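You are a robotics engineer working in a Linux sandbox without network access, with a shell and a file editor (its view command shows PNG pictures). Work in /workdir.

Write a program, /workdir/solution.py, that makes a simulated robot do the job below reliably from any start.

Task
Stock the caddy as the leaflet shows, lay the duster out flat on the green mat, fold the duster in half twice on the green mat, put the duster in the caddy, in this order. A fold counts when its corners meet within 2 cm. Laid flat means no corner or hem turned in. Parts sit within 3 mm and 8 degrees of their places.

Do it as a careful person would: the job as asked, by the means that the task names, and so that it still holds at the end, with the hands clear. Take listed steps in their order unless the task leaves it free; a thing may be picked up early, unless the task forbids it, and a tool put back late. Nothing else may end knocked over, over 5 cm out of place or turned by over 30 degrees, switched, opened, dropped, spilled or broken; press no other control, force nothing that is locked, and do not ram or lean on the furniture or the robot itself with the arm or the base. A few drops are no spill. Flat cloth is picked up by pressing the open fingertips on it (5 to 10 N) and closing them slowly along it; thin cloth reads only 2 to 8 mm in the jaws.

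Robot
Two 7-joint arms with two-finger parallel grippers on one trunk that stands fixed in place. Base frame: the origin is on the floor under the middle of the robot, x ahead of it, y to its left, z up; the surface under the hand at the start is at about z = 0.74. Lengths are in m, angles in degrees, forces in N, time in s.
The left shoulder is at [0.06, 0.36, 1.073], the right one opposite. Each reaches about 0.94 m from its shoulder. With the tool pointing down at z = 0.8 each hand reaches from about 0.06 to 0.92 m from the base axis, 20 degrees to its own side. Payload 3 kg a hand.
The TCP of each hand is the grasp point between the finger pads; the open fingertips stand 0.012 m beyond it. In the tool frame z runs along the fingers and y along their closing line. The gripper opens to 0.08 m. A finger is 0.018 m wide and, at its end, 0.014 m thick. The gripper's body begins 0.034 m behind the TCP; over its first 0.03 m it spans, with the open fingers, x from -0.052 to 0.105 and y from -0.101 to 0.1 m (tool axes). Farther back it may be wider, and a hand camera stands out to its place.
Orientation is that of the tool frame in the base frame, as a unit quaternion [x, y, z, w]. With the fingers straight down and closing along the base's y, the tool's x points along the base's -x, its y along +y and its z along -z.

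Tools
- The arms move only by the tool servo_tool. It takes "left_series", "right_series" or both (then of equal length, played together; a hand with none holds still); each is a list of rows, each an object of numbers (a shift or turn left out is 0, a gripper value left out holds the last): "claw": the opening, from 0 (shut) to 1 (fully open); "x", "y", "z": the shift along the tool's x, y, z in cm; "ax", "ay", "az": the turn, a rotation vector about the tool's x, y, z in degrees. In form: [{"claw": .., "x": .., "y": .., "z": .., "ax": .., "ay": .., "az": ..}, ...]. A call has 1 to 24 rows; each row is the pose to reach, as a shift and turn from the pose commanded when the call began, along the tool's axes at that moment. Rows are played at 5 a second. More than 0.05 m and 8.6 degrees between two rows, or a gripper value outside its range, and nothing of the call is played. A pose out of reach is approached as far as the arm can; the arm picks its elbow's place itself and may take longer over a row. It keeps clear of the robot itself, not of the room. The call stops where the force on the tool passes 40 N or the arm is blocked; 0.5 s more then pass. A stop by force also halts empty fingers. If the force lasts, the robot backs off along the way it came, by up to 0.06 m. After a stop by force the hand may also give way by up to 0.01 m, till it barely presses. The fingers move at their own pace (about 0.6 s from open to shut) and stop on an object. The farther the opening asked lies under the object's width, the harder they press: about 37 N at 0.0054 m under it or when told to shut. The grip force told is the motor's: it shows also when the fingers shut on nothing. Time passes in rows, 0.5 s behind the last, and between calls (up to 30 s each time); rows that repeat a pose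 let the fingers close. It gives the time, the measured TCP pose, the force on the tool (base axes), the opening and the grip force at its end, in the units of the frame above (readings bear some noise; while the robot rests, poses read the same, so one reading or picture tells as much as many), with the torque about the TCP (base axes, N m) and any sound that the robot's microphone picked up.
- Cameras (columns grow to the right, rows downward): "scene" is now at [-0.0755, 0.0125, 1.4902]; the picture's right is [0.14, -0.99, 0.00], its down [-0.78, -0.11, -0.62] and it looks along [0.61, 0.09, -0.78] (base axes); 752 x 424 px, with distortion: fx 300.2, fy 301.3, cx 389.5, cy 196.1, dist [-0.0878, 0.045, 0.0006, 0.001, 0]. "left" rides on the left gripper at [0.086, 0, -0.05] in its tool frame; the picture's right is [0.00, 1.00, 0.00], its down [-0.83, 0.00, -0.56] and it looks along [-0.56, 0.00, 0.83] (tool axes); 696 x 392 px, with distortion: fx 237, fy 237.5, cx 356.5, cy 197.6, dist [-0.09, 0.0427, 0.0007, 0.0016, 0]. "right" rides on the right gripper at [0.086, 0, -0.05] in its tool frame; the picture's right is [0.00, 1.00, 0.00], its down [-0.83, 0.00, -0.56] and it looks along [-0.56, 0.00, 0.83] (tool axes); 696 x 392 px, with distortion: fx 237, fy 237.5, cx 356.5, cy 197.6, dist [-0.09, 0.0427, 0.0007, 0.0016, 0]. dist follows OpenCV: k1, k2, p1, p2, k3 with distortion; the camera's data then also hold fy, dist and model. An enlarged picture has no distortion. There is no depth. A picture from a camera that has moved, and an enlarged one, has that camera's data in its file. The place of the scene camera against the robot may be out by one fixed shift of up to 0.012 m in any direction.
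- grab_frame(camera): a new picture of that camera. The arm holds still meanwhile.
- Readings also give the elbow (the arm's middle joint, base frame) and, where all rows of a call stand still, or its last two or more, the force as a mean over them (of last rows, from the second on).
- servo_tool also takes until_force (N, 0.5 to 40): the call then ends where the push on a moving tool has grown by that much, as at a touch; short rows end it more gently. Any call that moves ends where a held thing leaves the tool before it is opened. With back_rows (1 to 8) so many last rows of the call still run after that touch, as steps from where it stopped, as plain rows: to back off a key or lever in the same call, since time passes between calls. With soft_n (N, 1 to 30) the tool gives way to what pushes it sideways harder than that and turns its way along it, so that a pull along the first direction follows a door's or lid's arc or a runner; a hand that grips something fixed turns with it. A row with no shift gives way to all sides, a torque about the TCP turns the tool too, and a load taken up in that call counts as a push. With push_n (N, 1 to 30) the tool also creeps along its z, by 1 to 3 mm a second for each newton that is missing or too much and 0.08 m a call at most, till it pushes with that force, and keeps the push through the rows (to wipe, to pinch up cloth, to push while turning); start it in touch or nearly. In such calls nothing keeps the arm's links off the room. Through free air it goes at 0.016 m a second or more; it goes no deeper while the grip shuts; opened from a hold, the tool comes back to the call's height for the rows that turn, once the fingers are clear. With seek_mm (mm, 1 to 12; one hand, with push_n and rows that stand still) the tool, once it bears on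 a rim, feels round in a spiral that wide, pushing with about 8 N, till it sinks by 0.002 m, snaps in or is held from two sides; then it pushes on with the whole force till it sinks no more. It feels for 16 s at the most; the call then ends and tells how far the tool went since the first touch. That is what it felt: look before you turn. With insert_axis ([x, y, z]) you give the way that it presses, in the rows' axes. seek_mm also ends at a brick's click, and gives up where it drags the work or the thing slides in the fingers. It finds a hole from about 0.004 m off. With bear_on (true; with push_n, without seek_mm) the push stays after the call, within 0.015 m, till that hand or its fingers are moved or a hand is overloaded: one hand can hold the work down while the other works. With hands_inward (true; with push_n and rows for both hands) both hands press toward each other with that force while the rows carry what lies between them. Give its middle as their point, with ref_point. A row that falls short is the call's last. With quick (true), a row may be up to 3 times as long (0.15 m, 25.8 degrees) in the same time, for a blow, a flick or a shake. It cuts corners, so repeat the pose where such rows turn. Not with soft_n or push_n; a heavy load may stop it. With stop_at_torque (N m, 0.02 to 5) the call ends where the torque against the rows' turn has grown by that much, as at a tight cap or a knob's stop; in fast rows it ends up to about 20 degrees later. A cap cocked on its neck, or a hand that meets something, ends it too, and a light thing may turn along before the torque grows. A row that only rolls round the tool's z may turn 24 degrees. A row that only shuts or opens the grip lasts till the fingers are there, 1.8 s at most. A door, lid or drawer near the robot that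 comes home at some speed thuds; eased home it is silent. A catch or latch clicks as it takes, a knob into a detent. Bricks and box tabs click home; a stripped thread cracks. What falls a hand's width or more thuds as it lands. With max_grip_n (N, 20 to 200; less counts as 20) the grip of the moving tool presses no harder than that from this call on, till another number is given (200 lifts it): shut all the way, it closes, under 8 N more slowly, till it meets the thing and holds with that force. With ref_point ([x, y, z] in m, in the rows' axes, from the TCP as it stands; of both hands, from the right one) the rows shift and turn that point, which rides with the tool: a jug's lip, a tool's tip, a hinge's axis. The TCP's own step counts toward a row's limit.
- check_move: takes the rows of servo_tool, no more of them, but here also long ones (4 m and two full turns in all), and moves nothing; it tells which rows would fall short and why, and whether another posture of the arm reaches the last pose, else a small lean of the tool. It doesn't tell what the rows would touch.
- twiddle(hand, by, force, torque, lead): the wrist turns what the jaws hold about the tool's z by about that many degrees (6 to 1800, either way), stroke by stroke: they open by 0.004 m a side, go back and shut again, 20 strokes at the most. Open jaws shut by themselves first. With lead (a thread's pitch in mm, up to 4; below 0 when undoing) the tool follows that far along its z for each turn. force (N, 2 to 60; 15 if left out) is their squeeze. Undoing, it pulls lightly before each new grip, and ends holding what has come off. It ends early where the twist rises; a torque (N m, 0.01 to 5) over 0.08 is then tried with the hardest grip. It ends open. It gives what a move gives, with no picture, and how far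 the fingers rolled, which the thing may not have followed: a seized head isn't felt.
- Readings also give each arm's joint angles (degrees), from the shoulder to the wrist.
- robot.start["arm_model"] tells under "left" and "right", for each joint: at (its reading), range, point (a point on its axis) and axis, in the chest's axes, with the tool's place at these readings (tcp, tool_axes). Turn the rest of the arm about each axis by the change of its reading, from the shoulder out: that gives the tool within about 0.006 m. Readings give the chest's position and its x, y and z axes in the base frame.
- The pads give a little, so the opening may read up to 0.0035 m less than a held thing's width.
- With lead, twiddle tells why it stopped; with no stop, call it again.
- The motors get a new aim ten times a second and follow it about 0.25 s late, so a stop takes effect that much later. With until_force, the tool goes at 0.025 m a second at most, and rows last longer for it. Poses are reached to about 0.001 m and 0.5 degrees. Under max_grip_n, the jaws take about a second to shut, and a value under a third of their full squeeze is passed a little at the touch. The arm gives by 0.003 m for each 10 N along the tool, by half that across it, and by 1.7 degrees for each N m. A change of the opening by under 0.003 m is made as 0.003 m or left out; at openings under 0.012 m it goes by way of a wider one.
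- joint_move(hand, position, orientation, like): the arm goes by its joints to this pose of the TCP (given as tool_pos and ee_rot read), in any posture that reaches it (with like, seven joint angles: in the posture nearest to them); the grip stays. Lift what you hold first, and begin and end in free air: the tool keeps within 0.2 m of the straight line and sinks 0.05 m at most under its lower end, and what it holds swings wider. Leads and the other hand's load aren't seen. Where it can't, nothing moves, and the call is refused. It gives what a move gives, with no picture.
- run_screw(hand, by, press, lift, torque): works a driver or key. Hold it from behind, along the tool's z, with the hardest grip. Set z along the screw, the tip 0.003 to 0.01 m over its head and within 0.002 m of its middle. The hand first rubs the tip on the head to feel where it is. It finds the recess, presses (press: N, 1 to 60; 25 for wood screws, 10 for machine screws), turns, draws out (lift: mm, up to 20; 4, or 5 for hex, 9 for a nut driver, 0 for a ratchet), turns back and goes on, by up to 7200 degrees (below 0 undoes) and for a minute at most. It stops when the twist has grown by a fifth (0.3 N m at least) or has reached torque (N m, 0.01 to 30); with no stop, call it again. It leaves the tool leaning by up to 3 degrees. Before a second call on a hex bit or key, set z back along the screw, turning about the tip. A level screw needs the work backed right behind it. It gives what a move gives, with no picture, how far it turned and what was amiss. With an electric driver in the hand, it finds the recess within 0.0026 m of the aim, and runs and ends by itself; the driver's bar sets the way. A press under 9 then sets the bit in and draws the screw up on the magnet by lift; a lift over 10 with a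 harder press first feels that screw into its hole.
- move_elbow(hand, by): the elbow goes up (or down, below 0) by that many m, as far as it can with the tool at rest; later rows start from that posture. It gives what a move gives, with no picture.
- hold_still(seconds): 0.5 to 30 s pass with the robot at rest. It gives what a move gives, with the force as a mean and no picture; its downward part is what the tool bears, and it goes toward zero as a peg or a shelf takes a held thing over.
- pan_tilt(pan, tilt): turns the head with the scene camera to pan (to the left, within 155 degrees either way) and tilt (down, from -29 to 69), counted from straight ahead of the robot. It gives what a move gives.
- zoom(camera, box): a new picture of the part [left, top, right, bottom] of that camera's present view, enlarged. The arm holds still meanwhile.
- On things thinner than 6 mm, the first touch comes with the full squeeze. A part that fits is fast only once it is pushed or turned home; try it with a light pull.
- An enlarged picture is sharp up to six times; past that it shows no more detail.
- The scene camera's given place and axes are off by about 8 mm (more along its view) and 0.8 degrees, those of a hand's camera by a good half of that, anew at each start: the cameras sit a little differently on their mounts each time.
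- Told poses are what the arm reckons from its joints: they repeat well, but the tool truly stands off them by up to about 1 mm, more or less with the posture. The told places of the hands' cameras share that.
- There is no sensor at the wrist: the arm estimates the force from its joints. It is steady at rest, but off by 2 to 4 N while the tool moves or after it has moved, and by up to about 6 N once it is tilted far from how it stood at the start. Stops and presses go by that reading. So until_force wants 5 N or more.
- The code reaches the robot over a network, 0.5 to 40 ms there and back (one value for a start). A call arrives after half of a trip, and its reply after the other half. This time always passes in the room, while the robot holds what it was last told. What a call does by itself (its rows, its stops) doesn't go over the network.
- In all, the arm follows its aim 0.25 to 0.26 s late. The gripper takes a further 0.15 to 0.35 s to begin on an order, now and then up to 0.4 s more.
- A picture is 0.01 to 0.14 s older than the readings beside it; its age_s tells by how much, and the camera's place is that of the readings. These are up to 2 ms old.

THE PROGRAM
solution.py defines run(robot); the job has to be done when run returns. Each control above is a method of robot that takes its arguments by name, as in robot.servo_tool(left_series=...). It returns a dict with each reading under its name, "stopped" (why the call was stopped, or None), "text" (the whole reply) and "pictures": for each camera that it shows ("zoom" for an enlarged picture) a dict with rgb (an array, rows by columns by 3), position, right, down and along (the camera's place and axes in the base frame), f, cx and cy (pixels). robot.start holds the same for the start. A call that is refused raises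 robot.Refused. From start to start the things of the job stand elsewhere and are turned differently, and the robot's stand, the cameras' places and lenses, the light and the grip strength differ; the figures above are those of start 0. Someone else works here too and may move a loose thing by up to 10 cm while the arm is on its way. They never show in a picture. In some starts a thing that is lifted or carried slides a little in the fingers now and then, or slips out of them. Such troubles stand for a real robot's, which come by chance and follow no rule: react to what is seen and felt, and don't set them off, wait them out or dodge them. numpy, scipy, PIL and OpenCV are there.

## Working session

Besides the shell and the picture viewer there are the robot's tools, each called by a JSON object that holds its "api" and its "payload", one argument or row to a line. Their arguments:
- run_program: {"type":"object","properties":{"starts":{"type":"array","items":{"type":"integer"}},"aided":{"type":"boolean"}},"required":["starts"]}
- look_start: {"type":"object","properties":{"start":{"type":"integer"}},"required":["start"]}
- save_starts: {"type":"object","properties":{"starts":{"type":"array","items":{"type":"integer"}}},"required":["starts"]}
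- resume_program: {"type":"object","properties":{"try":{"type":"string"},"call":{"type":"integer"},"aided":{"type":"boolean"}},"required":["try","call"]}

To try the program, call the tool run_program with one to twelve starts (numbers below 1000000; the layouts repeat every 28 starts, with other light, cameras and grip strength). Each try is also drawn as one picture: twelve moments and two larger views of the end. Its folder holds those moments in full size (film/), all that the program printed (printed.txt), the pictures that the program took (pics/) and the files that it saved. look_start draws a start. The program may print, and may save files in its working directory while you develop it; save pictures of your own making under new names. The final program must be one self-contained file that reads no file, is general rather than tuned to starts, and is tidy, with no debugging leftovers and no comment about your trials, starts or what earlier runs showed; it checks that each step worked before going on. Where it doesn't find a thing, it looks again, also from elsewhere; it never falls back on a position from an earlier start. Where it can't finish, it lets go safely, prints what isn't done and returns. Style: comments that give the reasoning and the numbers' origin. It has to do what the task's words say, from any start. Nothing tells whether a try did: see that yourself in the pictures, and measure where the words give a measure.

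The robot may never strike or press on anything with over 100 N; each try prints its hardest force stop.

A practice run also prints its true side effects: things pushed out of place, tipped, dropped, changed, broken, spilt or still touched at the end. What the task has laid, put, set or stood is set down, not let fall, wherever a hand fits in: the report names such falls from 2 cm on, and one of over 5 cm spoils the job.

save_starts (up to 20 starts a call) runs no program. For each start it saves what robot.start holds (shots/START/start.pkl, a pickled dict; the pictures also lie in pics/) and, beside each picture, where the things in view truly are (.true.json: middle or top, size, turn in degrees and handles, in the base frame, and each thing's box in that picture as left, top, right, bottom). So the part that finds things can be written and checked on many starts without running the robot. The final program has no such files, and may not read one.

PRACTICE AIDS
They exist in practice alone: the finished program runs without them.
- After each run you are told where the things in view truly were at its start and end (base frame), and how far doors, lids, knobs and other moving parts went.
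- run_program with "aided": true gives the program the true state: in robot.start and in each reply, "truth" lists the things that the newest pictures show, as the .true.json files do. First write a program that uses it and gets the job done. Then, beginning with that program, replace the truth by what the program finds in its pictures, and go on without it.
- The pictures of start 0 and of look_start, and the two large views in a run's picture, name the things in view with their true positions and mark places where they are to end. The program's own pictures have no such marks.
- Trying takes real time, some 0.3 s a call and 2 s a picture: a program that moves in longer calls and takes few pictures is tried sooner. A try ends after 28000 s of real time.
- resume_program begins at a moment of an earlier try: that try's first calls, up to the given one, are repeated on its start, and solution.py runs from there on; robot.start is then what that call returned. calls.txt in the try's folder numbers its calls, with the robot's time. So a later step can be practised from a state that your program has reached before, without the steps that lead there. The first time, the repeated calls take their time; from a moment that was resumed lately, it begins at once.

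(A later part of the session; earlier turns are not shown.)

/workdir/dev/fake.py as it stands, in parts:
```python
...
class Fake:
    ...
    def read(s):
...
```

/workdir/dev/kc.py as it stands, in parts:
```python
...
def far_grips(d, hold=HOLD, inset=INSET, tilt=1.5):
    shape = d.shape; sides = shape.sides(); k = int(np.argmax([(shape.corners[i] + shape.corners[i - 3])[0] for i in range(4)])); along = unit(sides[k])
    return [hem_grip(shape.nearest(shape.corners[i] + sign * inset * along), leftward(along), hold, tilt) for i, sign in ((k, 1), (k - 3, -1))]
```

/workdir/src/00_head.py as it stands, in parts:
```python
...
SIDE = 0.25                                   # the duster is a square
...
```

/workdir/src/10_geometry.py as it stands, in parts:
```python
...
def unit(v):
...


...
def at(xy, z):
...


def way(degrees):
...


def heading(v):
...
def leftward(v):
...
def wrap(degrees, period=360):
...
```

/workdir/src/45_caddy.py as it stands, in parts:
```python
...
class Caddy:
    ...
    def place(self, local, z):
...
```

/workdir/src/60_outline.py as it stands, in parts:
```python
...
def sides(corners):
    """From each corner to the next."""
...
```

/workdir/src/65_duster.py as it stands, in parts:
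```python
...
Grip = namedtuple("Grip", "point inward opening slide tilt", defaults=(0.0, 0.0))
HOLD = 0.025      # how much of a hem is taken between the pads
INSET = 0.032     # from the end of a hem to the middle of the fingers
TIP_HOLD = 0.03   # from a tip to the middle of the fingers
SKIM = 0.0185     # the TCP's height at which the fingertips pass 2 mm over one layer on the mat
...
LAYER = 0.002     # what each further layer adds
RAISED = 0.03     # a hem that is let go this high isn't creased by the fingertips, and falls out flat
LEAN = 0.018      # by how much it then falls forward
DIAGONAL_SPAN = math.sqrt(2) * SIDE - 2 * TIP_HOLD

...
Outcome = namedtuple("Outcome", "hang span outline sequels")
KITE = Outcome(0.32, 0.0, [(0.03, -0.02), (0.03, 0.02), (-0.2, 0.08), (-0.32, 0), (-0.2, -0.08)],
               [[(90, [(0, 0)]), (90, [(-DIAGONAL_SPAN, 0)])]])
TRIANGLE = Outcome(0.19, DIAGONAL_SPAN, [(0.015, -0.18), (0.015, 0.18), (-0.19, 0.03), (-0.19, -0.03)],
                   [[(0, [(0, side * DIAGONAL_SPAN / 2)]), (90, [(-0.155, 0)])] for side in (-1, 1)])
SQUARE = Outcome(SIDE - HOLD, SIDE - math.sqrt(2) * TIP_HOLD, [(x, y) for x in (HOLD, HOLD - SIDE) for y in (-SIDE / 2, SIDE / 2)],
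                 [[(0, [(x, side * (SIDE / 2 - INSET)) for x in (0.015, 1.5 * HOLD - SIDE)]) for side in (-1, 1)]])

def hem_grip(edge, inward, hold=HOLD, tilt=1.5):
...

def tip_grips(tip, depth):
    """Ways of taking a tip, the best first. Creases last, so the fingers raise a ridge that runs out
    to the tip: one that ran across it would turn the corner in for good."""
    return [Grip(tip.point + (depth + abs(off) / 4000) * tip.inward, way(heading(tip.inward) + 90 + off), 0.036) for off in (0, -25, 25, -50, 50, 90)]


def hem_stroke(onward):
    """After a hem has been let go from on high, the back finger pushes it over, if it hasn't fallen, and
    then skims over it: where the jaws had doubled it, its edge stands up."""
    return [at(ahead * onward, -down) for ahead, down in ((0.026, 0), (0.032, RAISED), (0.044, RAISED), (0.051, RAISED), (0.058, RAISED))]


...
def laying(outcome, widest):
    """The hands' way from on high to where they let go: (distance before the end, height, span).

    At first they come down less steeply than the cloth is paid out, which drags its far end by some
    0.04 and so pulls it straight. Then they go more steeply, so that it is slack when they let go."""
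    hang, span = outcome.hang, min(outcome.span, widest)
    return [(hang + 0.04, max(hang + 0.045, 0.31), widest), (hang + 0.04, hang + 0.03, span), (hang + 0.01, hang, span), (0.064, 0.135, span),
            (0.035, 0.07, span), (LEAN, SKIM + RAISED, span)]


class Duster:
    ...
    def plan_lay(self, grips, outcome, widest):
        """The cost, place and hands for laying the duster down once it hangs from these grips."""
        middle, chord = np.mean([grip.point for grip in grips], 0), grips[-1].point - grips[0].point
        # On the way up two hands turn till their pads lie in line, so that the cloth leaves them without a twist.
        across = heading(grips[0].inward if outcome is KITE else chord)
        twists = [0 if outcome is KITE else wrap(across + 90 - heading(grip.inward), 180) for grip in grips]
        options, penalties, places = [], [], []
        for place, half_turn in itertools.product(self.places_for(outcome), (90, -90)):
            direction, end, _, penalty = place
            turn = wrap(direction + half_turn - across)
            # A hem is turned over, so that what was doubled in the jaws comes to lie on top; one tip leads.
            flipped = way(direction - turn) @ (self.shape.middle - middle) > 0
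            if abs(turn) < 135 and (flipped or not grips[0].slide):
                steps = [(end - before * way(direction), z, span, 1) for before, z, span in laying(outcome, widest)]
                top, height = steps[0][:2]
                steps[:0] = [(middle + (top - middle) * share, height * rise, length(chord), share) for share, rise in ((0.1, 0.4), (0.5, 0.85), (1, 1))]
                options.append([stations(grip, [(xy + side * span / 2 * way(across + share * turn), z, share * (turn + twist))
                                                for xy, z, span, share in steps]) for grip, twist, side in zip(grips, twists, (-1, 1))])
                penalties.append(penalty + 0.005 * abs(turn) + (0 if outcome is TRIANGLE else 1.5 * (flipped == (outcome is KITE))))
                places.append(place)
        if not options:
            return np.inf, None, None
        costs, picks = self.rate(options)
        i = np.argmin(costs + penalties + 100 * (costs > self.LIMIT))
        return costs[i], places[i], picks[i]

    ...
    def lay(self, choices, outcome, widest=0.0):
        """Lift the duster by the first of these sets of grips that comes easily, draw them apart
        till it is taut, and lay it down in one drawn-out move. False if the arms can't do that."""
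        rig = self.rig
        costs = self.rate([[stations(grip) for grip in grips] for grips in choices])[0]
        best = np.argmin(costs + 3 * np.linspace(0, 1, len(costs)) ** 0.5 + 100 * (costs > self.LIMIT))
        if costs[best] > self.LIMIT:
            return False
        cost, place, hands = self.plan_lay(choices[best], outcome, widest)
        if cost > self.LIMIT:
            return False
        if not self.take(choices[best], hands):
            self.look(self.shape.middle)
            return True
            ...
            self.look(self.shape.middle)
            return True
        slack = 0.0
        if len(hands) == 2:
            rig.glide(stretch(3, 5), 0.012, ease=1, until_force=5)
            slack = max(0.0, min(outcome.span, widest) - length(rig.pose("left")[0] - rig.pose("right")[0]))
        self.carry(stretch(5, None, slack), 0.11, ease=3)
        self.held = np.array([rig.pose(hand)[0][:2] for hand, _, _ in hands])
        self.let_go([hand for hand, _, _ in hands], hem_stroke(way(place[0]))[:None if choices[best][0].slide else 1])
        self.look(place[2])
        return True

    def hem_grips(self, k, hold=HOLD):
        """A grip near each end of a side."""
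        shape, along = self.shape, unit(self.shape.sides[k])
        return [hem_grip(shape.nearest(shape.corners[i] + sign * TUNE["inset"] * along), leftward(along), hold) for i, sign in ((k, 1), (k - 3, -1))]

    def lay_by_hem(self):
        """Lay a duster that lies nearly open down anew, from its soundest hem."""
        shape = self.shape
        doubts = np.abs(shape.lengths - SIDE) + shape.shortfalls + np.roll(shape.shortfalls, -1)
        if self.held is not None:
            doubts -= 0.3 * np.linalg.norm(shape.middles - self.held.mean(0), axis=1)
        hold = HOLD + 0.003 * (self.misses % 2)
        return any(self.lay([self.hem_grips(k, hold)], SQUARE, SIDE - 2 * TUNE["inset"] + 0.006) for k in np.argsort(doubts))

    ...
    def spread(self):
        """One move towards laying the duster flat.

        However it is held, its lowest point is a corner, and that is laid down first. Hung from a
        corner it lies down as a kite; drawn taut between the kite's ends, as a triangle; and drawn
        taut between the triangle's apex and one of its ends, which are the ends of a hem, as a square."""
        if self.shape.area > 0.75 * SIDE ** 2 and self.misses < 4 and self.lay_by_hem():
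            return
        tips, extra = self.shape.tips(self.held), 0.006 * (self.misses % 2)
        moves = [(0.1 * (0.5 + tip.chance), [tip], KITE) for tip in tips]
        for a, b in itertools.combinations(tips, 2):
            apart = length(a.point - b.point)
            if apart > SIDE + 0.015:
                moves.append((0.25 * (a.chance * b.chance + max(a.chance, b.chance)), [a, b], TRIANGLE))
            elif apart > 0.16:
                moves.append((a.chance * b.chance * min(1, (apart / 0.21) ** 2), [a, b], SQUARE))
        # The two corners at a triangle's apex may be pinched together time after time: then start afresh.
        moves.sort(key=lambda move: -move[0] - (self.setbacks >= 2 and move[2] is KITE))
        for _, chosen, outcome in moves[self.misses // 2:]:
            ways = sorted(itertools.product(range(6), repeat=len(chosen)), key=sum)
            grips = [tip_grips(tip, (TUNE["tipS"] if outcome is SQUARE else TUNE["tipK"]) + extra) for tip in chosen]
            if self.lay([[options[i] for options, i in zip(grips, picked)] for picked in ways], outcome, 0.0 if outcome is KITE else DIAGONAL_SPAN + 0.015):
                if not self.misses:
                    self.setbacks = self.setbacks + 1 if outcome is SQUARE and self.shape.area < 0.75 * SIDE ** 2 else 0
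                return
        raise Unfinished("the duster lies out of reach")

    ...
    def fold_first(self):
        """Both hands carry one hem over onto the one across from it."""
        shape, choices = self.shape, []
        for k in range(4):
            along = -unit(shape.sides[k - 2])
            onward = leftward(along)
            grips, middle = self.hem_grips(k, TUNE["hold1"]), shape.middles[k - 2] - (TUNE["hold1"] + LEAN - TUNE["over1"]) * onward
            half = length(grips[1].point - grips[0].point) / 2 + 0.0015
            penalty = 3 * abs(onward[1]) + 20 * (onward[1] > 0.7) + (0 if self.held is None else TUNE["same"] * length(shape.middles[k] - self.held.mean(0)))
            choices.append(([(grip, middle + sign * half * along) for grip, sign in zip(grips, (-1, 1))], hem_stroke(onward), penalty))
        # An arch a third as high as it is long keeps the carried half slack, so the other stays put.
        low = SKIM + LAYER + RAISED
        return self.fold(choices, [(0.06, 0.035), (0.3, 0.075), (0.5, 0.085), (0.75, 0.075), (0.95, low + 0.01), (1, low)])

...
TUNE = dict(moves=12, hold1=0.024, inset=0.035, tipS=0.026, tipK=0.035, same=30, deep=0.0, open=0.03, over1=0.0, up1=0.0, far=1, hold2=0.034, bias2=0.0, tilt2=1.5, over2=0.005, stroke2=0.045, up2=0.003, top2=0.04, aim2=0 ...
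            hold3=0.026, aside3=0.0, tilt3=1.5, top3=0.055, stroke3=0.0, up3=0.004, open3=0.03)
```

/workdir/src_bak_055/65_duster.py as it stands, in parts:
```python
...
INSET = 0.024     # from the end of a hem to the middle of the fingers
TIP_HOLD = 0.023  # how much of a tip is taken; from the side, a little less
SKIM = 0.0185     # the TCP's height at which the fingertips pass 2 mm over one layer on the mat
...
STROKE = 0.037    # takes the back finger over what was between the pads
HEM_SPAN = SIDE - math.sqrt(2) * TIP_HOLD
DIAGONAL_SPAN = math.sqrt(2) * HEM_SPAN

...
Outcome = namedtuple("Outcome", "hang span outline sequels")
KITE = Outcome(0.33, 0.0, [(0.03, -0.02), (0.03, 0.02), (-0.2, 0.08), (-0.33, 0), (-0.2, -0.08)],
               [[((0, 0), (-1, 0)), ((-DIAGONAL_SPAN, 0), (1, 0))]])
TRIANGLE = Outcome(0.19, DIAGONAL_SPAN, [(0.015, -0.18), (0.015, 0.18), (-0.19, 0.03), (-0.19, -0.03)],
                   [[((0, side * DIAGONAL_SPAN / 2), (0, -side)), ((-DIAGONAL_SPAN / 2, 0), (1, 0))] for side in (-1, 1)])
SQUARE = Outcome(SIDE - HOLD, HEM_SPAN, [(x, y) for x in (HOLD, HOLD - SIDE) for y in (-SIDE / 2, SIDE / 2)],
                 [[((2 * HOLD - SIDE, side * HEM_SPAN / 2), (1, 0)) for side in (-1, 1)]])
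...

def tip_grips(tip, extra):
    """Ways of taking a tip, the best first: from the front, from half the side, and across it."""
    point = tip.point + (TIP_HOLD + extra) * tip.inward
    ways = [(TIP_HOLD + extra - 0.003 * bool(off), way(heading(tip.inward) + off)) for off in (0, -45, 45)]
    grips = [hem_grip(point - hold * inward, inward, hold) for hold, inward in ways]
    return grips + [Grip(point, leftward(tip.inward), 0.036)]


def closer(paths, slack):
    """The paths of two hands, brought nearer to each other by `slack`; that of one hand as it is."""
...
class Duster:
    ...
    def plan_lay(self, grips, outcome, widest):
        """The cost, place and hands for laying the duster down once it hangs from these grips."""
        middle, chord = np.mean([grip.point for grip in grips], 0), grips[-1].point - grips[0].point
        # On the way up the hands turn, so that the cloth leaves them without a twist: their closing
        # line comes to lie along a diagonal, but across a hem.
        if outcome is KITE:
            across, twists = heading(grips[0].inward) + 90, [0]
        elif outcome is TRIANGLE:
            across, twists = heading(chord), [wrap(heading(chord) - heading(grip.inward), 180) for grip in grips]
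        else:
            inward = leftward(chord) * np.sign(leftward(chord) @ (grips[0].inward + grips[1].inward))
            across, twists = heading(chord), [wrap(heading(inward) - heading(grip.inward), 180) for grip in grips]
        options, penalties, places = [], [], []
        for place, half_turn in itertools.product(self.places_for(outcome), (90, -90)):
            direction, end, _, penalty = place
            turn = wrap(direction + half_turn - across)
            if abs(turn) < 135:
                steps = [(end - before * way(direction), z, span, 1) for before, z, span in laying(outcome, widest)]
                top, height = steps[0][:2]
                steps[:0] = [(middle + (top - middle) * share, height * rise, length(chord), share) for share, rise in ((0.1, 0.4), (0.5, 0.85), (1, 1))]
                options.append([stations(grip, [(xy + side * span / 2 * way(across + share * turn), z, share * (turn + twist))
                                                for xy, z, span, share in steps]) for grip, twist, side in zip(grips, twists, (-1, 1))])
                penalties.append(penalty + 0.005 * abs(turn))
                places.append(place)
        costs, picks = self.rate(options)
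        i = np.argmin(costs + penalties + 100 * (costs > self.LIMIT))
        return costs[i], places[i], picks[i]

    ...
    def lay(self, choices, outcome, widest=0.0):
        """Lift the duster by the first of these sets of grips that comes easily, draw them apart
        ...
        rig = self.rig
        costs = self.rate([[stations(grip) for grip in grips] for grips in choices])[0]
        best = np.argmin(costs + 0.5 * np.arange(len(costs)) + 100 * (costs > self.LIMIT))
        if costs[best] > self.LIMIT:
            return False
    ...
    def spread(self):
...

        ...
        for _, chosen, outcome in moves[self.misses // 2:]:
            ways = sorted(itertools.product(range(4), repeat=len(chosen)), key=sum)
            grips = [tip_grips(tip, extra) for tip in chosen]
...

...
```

```bash
cd /workdir && cp -r src src_bak_056 && python3 - <<'E'
import re
s=open('src/65_duster.py').read()
def rep(a,b):
    global s
    assert s.count(a)==1,(a,s.count(a)); s=s.replace(a,b)
rep("TIP_HOLD = 0.03   # from a tip to the middle of the fingers","TIP_HOLD = 0.023  # how much of a tip is taken; from the side, a little less")
rep("DIAGONAL_SPAN = math.sqrt(2) * SIDE - 2 * TIP_HOLD","HEM_SPAN = SIDE - math.sqrt(2) * TIP_HOLD\nDIAGONAL_SPAN = math.sqrt(2) * HEM_SPAN")
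rep('''KITE = Outcome(0.32, 0.0, [(0.03, -0.02), (0.03, 0.02), (-0.2, 0.08), (-0.32, 0), (-0.2, -0.08)],
               [[(90, [(0, 0)]), (90, [(-DIAGONAL_SPAN, 0)])]])''','''KITE = Outcome(0.33, 0.0, [(0.03, -0.02), (0.03, 0.02), (-0.2, 0.08), (-0.33, 0), (-0.2, -0.08)],
               [[(0, [(0.015, 0)]), (0, [(-DIAGONAL_SPAN - 0.015, 0)])]])''')
rep("[[(0, [(0, side * DIAGONAL_SPAN / 2)]), (90, [(-0.155, 0)])] for side in (-1, 1)])","[[(90, [(0, side * (DIAGONAL_SPAN / 2 + 0.015))]), (0, [(-DIAGONAL_SPAN / 2 - 0.015, 0)])] for side in (-1, 1)])")
rep("SQUARE = Outcome(SIDE - HOLD, SIDE - math.sqrt(2) * TIP_HOLD,","SQUARE = Outcome(SIDE - HOLD, HEM_SPAN,")
rep("side * (SIDE / 2 - INSET))","side * (SIDE / 2 - 0.024))")
a=s.index("def tip_grips"); b=s.index("def hem_stroke")
s=s[:a]+'''def tip_grips(tip, extra):
    """Ways of taking a tip, the best first: from the front, from half the side, and across it."""
    point = tip.point + (TIP_HOLD + extra) * tip.inward
    ways = [(TIP_HOLD + extra - 0.003 * bool(off), way(heading(tip.inward) + off)) for off in (0, -45, 45)]
    grips = [hem_grip(point - hold * inward, inward, hold) for hold, inward in ways]
    return grips + [Grip(point, leftward(tip.inward), 0.036)]


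'''+s[b:]
rep('''    return [(hang + 0.04, max(hang + 0.045, 0.31), widest), (hang + 0.04, hang + 0.03, span), (hang + 0.01, hang, span), (0.064, 0.135, span),
            (0.035, 0.07, span), (LEAN, SKIM + RAISED, span)]''','''    ending = [(0.064, 0.135), (0.035, 0.07), (LEAN, SKIM + RAISED)] if outcome is SQUARE else [(0.045, 0.038), (0.02, SKIM + LAYER), (0, SKIM + LAYER)]
    return [(hang + 0.05, max(hang + 0.045, 0.31), widest)] + [(*step, span) for step in [(hang + 0.05, hang + 0.03), (hang + 0.01, hang), *ending]]''')
rep('''        # On the way up two hands turn till their pads lie in line, so that the cloth leaves them without a twist.
        across = heading(grips[0].inward if outcome is KITE else chord)
        twists = [0 if outcome is KITE else wrap(across + 90 - heading(grip.inward), 180) for grip in grips]
''','''        # On the way up two hands turn, so that the cloth leaves them without a twist: their closing
        # line comes to lie along a diagonal, but across a hem.
        across = heading(grips[0].inward) + 90 if outcome is KITE else heading(chord)
        twists = [wrap(across + 90 * (outcome is not TRIANGLE) - heading(grip.inward), 180) for grip in grips]
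''')
rep('''            # A hem is turned over, so that what was doubled in the jaws comes to lie on top; one tip leads.
''','''            # A hem is best turned over, so that what was doubled in the jaws comes to lie on top.
''')
rep("if abs(turn) < 135 and (flipped or not grips[0].slide):","if abs(turn) < 135:")
rep("(0 if outcome is TRIANGLE else 1.5 * (flipped == (outcome is KITE))))","(4 if outcome is SQUARE and not flipped else 0))")
rep("costs + 3 * np.linspace(0, 1, len(costs)) ** 0.5 + 100","costs + 0.5 * np.arange(len(costs)) + 100")
rep("hem_stroke(way(place[0]))[:None if choices[best][0].slide else 1])","hem_stroke(way(place[0])) if outcome is SQUARE else [at(0.037 * way(place[0]), 0)] if outcome is KITE else [])")
rep("itertools.product(range(6), repeat=len(chosen))","itertools.product(range(4), repeat=len(chosen))")
rep('''tip_grips(tip, (TUNE["tipS"] if outcome is SQUARE else TUNE["tipK"]) + extra)''','tip_grips(tip, extra)')
rep('''    def hem_grips(self, k, hold=HOLD):''','''    def hem_grips(self, k, hold, inset):''')
rep('''sign * TUNE["inset"] * along''','sign * inset * along')
rep('''any(self.lay([self.hem_grips(k, hold)], SQUARE, SIDE - 2 * TUNE["inset"] + 0.006) for k in np.argsort(doubts))''','''any(self.lay([self.hem_grips(k, hold, inset)], SQUARE, SIDE - 2 * inset + 0.006) for k in np.argsort(doubts) for inset in sorted({TUNE["inset"], 0.024})[::-1])''')
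rep('''        for k in range(4):
            along = -unit(shape.sides[k - 2])''','''        for k, inset in itertools.product(range(4), {TUNE["inset"], 0.024}):
            along = -unit(shape.sides[k - 2])''')
rep('''self.hem_grips(k, TUNE["hold1"])''','''self.hem_grips(k, TUNE["hold1"], inset)''')
rep("penalty = 3 * abs(onward[1]) + 20","penalty = 3 * (inset != TUNE['inset']) + 3 * abs(onward[1]) + 20")
open('src/65_duster.py','w').write(s)
E
cat dev/t20.py | head -40; ./mk.sh dev/dbg.py dev/k0.py dev/kc.py dev/k9.py; time python3 dev/t20.py 4 23 2 0 14 7 2>&1 | cut -c1-200 | tail -70
```

```text
exec(open('/workdir/dev/t21.py').read().split("if __name__")[0])
LEAF={0:(.278,-2),2:(.236,-5),8:(.222,-3),7:(.264,-1),14:(.266,0),15:(.28,-3),23:(.262,-1),4:(.276,-1),22:(.236,-3),19:(.23,4),1:(.238,3),3:(.248,0)}
def poly(P):
    P=np.array(P,float); return Shape(np.concatenate([np.linspace(P[i-1],P[i],int(length(P[i]-P[i-1])*1000),endpoint=False) for i in range(len(P))]),True,None)
def setup2(n):
    F,rig,s=setup(n); x,t=LEAF[n]; axes=spin(t)@spin(20,[0,1,0])
    rig.solids['leaflet']=Solid([x,0.29,0]+axes@[0.03,0,0.142],[0.03,0.24,0.145],axes); return F,rig,s
S.closeup=lambda *a: None; S.gaps=lambda *a: None
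for n in map(int,sys.argv[1:]):
    F,rig,s=setup2(n); d=Duster(rig,s)
    d.look=lambda e: None; d.unmoved=lambda *a: True; d.has_cloth=lambda h: True
    _c=d.plan_lay; LAST=[None]; rig.n=0; os.chdir('/tmp')
    if hasattr(S,'LAST'): S.LAST.update(im=np.zeros((300,300,3),np.uint8),K=np.random.rand(4,3))
    def ch(g,o,sp):
        t=time.time(); r=_c(g,o,sp); LAST[0]=r[1] or LAST[0]
        print('   plan',o.hang,'cost %.1f'%r[0],r[1] and (r[1][0],r[1][2].round(3).tolist(),round(float(r[1][3]),1)),[(h,(path[0][0][:2]*1000).round().tolist(),round(heading(path[0][1][:,0])),(path[-1][0][:2]*1000).round().tolist()) for h,path,q in r[2] or []],'%.1fs'%(time.time()-t)); return r
    d.plan_lay=ch; print(n)
    _f=d.plan_fold
    def pf(*a):
        r=_f(*a); print('   fold cost %.1f'%r[0],[(h,(path[0][0][:2]*1000).round().tolist(),round(heading(path[0][1][:,0])),(path[-1][0][:2]*1000).round().tolist()) for h,path,q in r[2]]); return r
    d.plan_fold=pf
    def put(P): P=np.array(P)@np.array([way(LAST[0][0]),way(LAST[0][0]+90)])+LAST[0][1]; d.shape=poly(P)
    def half():
        C=d.shape.corners; f=d.folds[-1]; d.shape=poly(C+np.maximum(0,(d.shape.middle-C)@f)[:,None]*f)
    try:
        SQ=np.array(SQUARE.outline)[[0,1,3,2]]
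        d.shape=poly([[.2,-.02],[.25,-.1],[.38,-.08],[.33,.04]]); d.spread()
        put([(0.023, 0), (-0.1,0.03),(-0.25, 0.07), (-0.325, 0), (-0.26, -0.06)]); d.spread()
        put([(0,-.175),(0,.175),(-.175,0)]); d.spread()
        put(SQ); d.spread(); put(SQ); print('  sq',d.lies_open()); d.fold_first()
        half(); d.fold_second(); half(); _r=d.rate; d.rate=lambda *a:(lambda r:(print('   stow',r[0].round(1)),r)[1])(_r(*a)); d.stow(); print('  t',F.t,F.short[:5])
    except (Unfinished,IndexError) as e: print(repr(e),F.short[-6:],rig.pose("right")[0],rig.pose("left")[0])
4
   plan 0.33 cost 0.0 (150, [0.0, 0.0], 0.0) [('right', [208.0, -22.0], -108, [-130.0, 75.0])] 2.3s
   plan 0.19 cost 0.0 (285, [0.0, 0.0], 5.0) [('left', [-142.0, 83.0], 63, [-126.0, -124.0]), ('right', [145.0, -84.0], -120, [171.0, -45.0])] 4.3s
   plan 0.225 cost 3.5 (258, [0.0, 0.009], 12.4) [('left', [-21.0, 77.0], -164, [-123.0, -49.0]), ('right', [184.0, -38.0], -96, [89.0, -94.0])] 5.8s
   plan 0.225 cost 3.5 (258, [0.0, 0.009], 12.4) [('left', [-97.0, 140.0], 80, [-123.0, -49.0]), ('right', [142.0, 101.0], -58, [89.0, -94.0])] 4.5s
  sq True
   fold cost 9.4 [('right', [123.0, 102.0], 168, [83.0, -93.0]), ('left', [-74.0, 144.0], 168, [-118.0, -51.0])]
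IndexError('list index out of range') [] [ 0.0773 -0.1505  0.12  ] [-0.1355 -0.1053  0.12  ]
23
   plan 0.33 cost 0.0 (225, [0.0, 0.0], 0.1) [('left', [208.0, -22.0], -108, [-106.0, -106.0])] 2.6s
   plan 0.19 cost 5.8 (135, [0.06, -0.04], 1.4) [('right', [-117.0, -116.0], -42, [-111.0, -87.0]), ('left', [118.0, 118.0], 135, [107.0, 131.0])] 5.0s
   plan 0.225 cost 4.3 (180, [0.027, -0.036], 11.1) [('right', [116.0, -96.0], -134, [-55.0, -145.0]), ('left', [126.0, 129.0], -65, [-55.0, 73.0])] 6.2s
   plan 0.225 cost 4.7 (180, [0.027, -0.036], 11.1) [('left', [-90.0, 54.0], 90, [-55.0, 57.0]), ('right', [-90.0, -126.0], -90, [-55.0, -129.0])] 3.3s
  sq True
   fold cost 4.7 [('left', [-90.0, 54.0], 90, [110.0, 55.0]), ('right', [-90.0, -126.0], -90, [110.0, -127.0])]
   fold cost 4.4 [('left', [89.0, 76.0], 0, [93.0, -132.0])]
   stow [2.3]
  t 279.6999999999943 [(126.7, 'left', 0.005), (126.9, 'left', 0.015), (127.1, 'left', 0.025), (127.8, 'left', 0.009), (128.0, 'left', 0.027)]
2
   plan 0.33 cost 0.0 (45, [0.0, 0.0], 0.1) [('right', [208.0, -22.0], -108, [106.0, 106.0])] 2.0s
   plan 0.19 cost 1.1 (45, [0.02, -0.04], 1.9) [('left', [117.0, 116.0], 138, [-27.0, 131.0]), ('right', [-118.0, -118.0], 135, [191.0, -87.0])] 4.0s
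   plan 0.225 cost 10.0 (78, [0.0, -0.009], 3.5) [('left', [-36.0, -96.0], 136, [-89.0, 94.0]), ('right', [198.0, -99.0], -110, [123.0, 49.0])] 5.4s
   plan 0.225 cost 4.1 (78, [0.0, -0.009], 3.5) [('right', [-36.0, -96.0], 136, [123.0, 49.0]), ('left', [-39.0, 138.0], 24, [-89.0, 94.0])] 3.7s
   plan 0.225 cost 5.9 (12, [0.0, -0.009], 4.4) [('left', [-112.0, -104.0], 168, [61.0, 99.0]), ('right', [64.0, -142.0], -12, [100.0, -83.0])] 3.4s
  sq True
   fold cost 5.3 [('right', [133.0, -73.0], -78, [-62.0, -116.0]), ('left', [96.0, 103.0], 102, [-100.0, 63.0])]
   fold cost 0.0 [('right', [-85.0, 87.0], 12, [-45.0, -117.0])]
   stow [2.3]
  t 264.59999999999496 [(203.0, 'left', 0.006), (203.2, 'left', 0.013), (203.4, 'left', 0.017), (203.6, 'left', 0.018)]
0
   plan 0.33 cost 0.0 (150, [0.0, 0.0], 0.0) [('right', [208.0, -22.0], -108, [-130.0, 75.0])] 2.2s
   plan 0.19 cost 0.0 (60, [0.0, -0.02], 0.3) [('left', [-142.0, 83.0], 63, [-89.0, 133.0]), ('right', [145.0, -84.0], -120, [177.0, -21.0])] 4.3s
   plan 0.225 cost 2.0 (168, [0.0, 0.009], 1.4) [('right', [-40.0, -89.0], 151, [-103.0, -80.0]), ('left', [187.0, -31.0], 85, [-58.0, 132.0])] 5.1s
   plan 0.225 cost 1.1 (168, [0.0, 0.009], 1.4) [('right', [95.0, -103.0], -102, [-100.0, -65.0]), ('left', [133.0, 73.0], 78, [-61.0, 117.0])] 3.6s
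  sq True
   fold cost 0.1 [('left', [-96.0, 121.0], 78, [100.0, 81.0]), ('right', [-133.0, -55.0], -102, [62.0, -98.0])]
   fold cost 0.1 [('right', [38.0, -114.0], -12, [85.0, 89.0])]
   stow [2.9]
  t 241.39999999999608 []
14
   plan 0.33 cost 0.0 (150, [0.06, 0.0], 0.6) [('left', [208.0, -22.0], -108, [-70.0, 75.0])] 2.2s
   plan 0.19 cost 0.3 (60, [0.0, -0.02], 2.5) [('left', [-82.0, 83.0], 63, [-89.0, 133.0]), ('right', [205.0, -84.0], -120, [177.0, -21.0])] 4.2s
   plan 0.225 cost 5.5 (180, [0.018, 0.009], 2.1) [('right', [-40.0, -89.0], 151, [-64.0, -100.0]), ('left', [187.0, -31.0], 85, [-64.0, 118.0])] 5.2s
   plan 0.225 cost 5.0 (168, [0.0, 0.009], 1.4) [('right', [134.0, -81.0], -90, [-100.0, -65.0]), ('left', [135.0, 99.0], -90, [-61.0, 117.0])] 3.7s
  sq True
   fold cost 0.4 [('left', [-96.0, 121.0], 78, [100.0, 81.0]), ('right', [-133.0, -55.0], -102, [62.0, -98.0])]
   fold cost 0.1 [('left', [38.0, -114.0], -12, [85.0, 89.0])]
   stow [2.3]
  t 248.19999999999575 []
7
   plan 0.33 cost 0.0 (150, [0.0, 0.0], 0.0) [('right', [208.0, -22.0], -108, [-130.0, 75.0])] 2.3s
   plan 0.19 cost 0.0 (60, [0.0, -0.02], 0.2) [('left', [-142.0, 83.0], 63, [-89.0, 133.0]), ('right', [145.0, -84.0], -120, [177.0, -21.0])] 4.3s
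   plan 0.225 cost 2.0 (168, [0.0, 0.009], 1.4) [('right', [-40.0, -89.0], 151, [-103.0, -80.0]), ('left', [187.0, -31.0], 85, [-58.0, 132.0])] 5.3s
   plan 0.225 cost 1.1 (168, [0.0, 0.009], 1.4) [('right', [95.0, -103.0], -102, [-100.0, -65.0]), ('left', [133.0, 73.0], 78, [-61.0, 117.0])] 3.7s
  sq True
   fold cost 0.1 [('left', [-96.0, 121.0], 78, [100.0, 81.0]), ('right', [-133.0, -55.0], -102, [62.0, -98.0])]
   fold cost 0.1 [('right', [38.0, -114.0], -12, [85.0, 89.0])]
   stow [2.3]
  t 240.19999999999612 []
real	2m16.092s
user	2m13.921s
sys	0m0.860s
```

```bash
cd /workdir && rm -rf ctr/*
```

```text
(no output)
```

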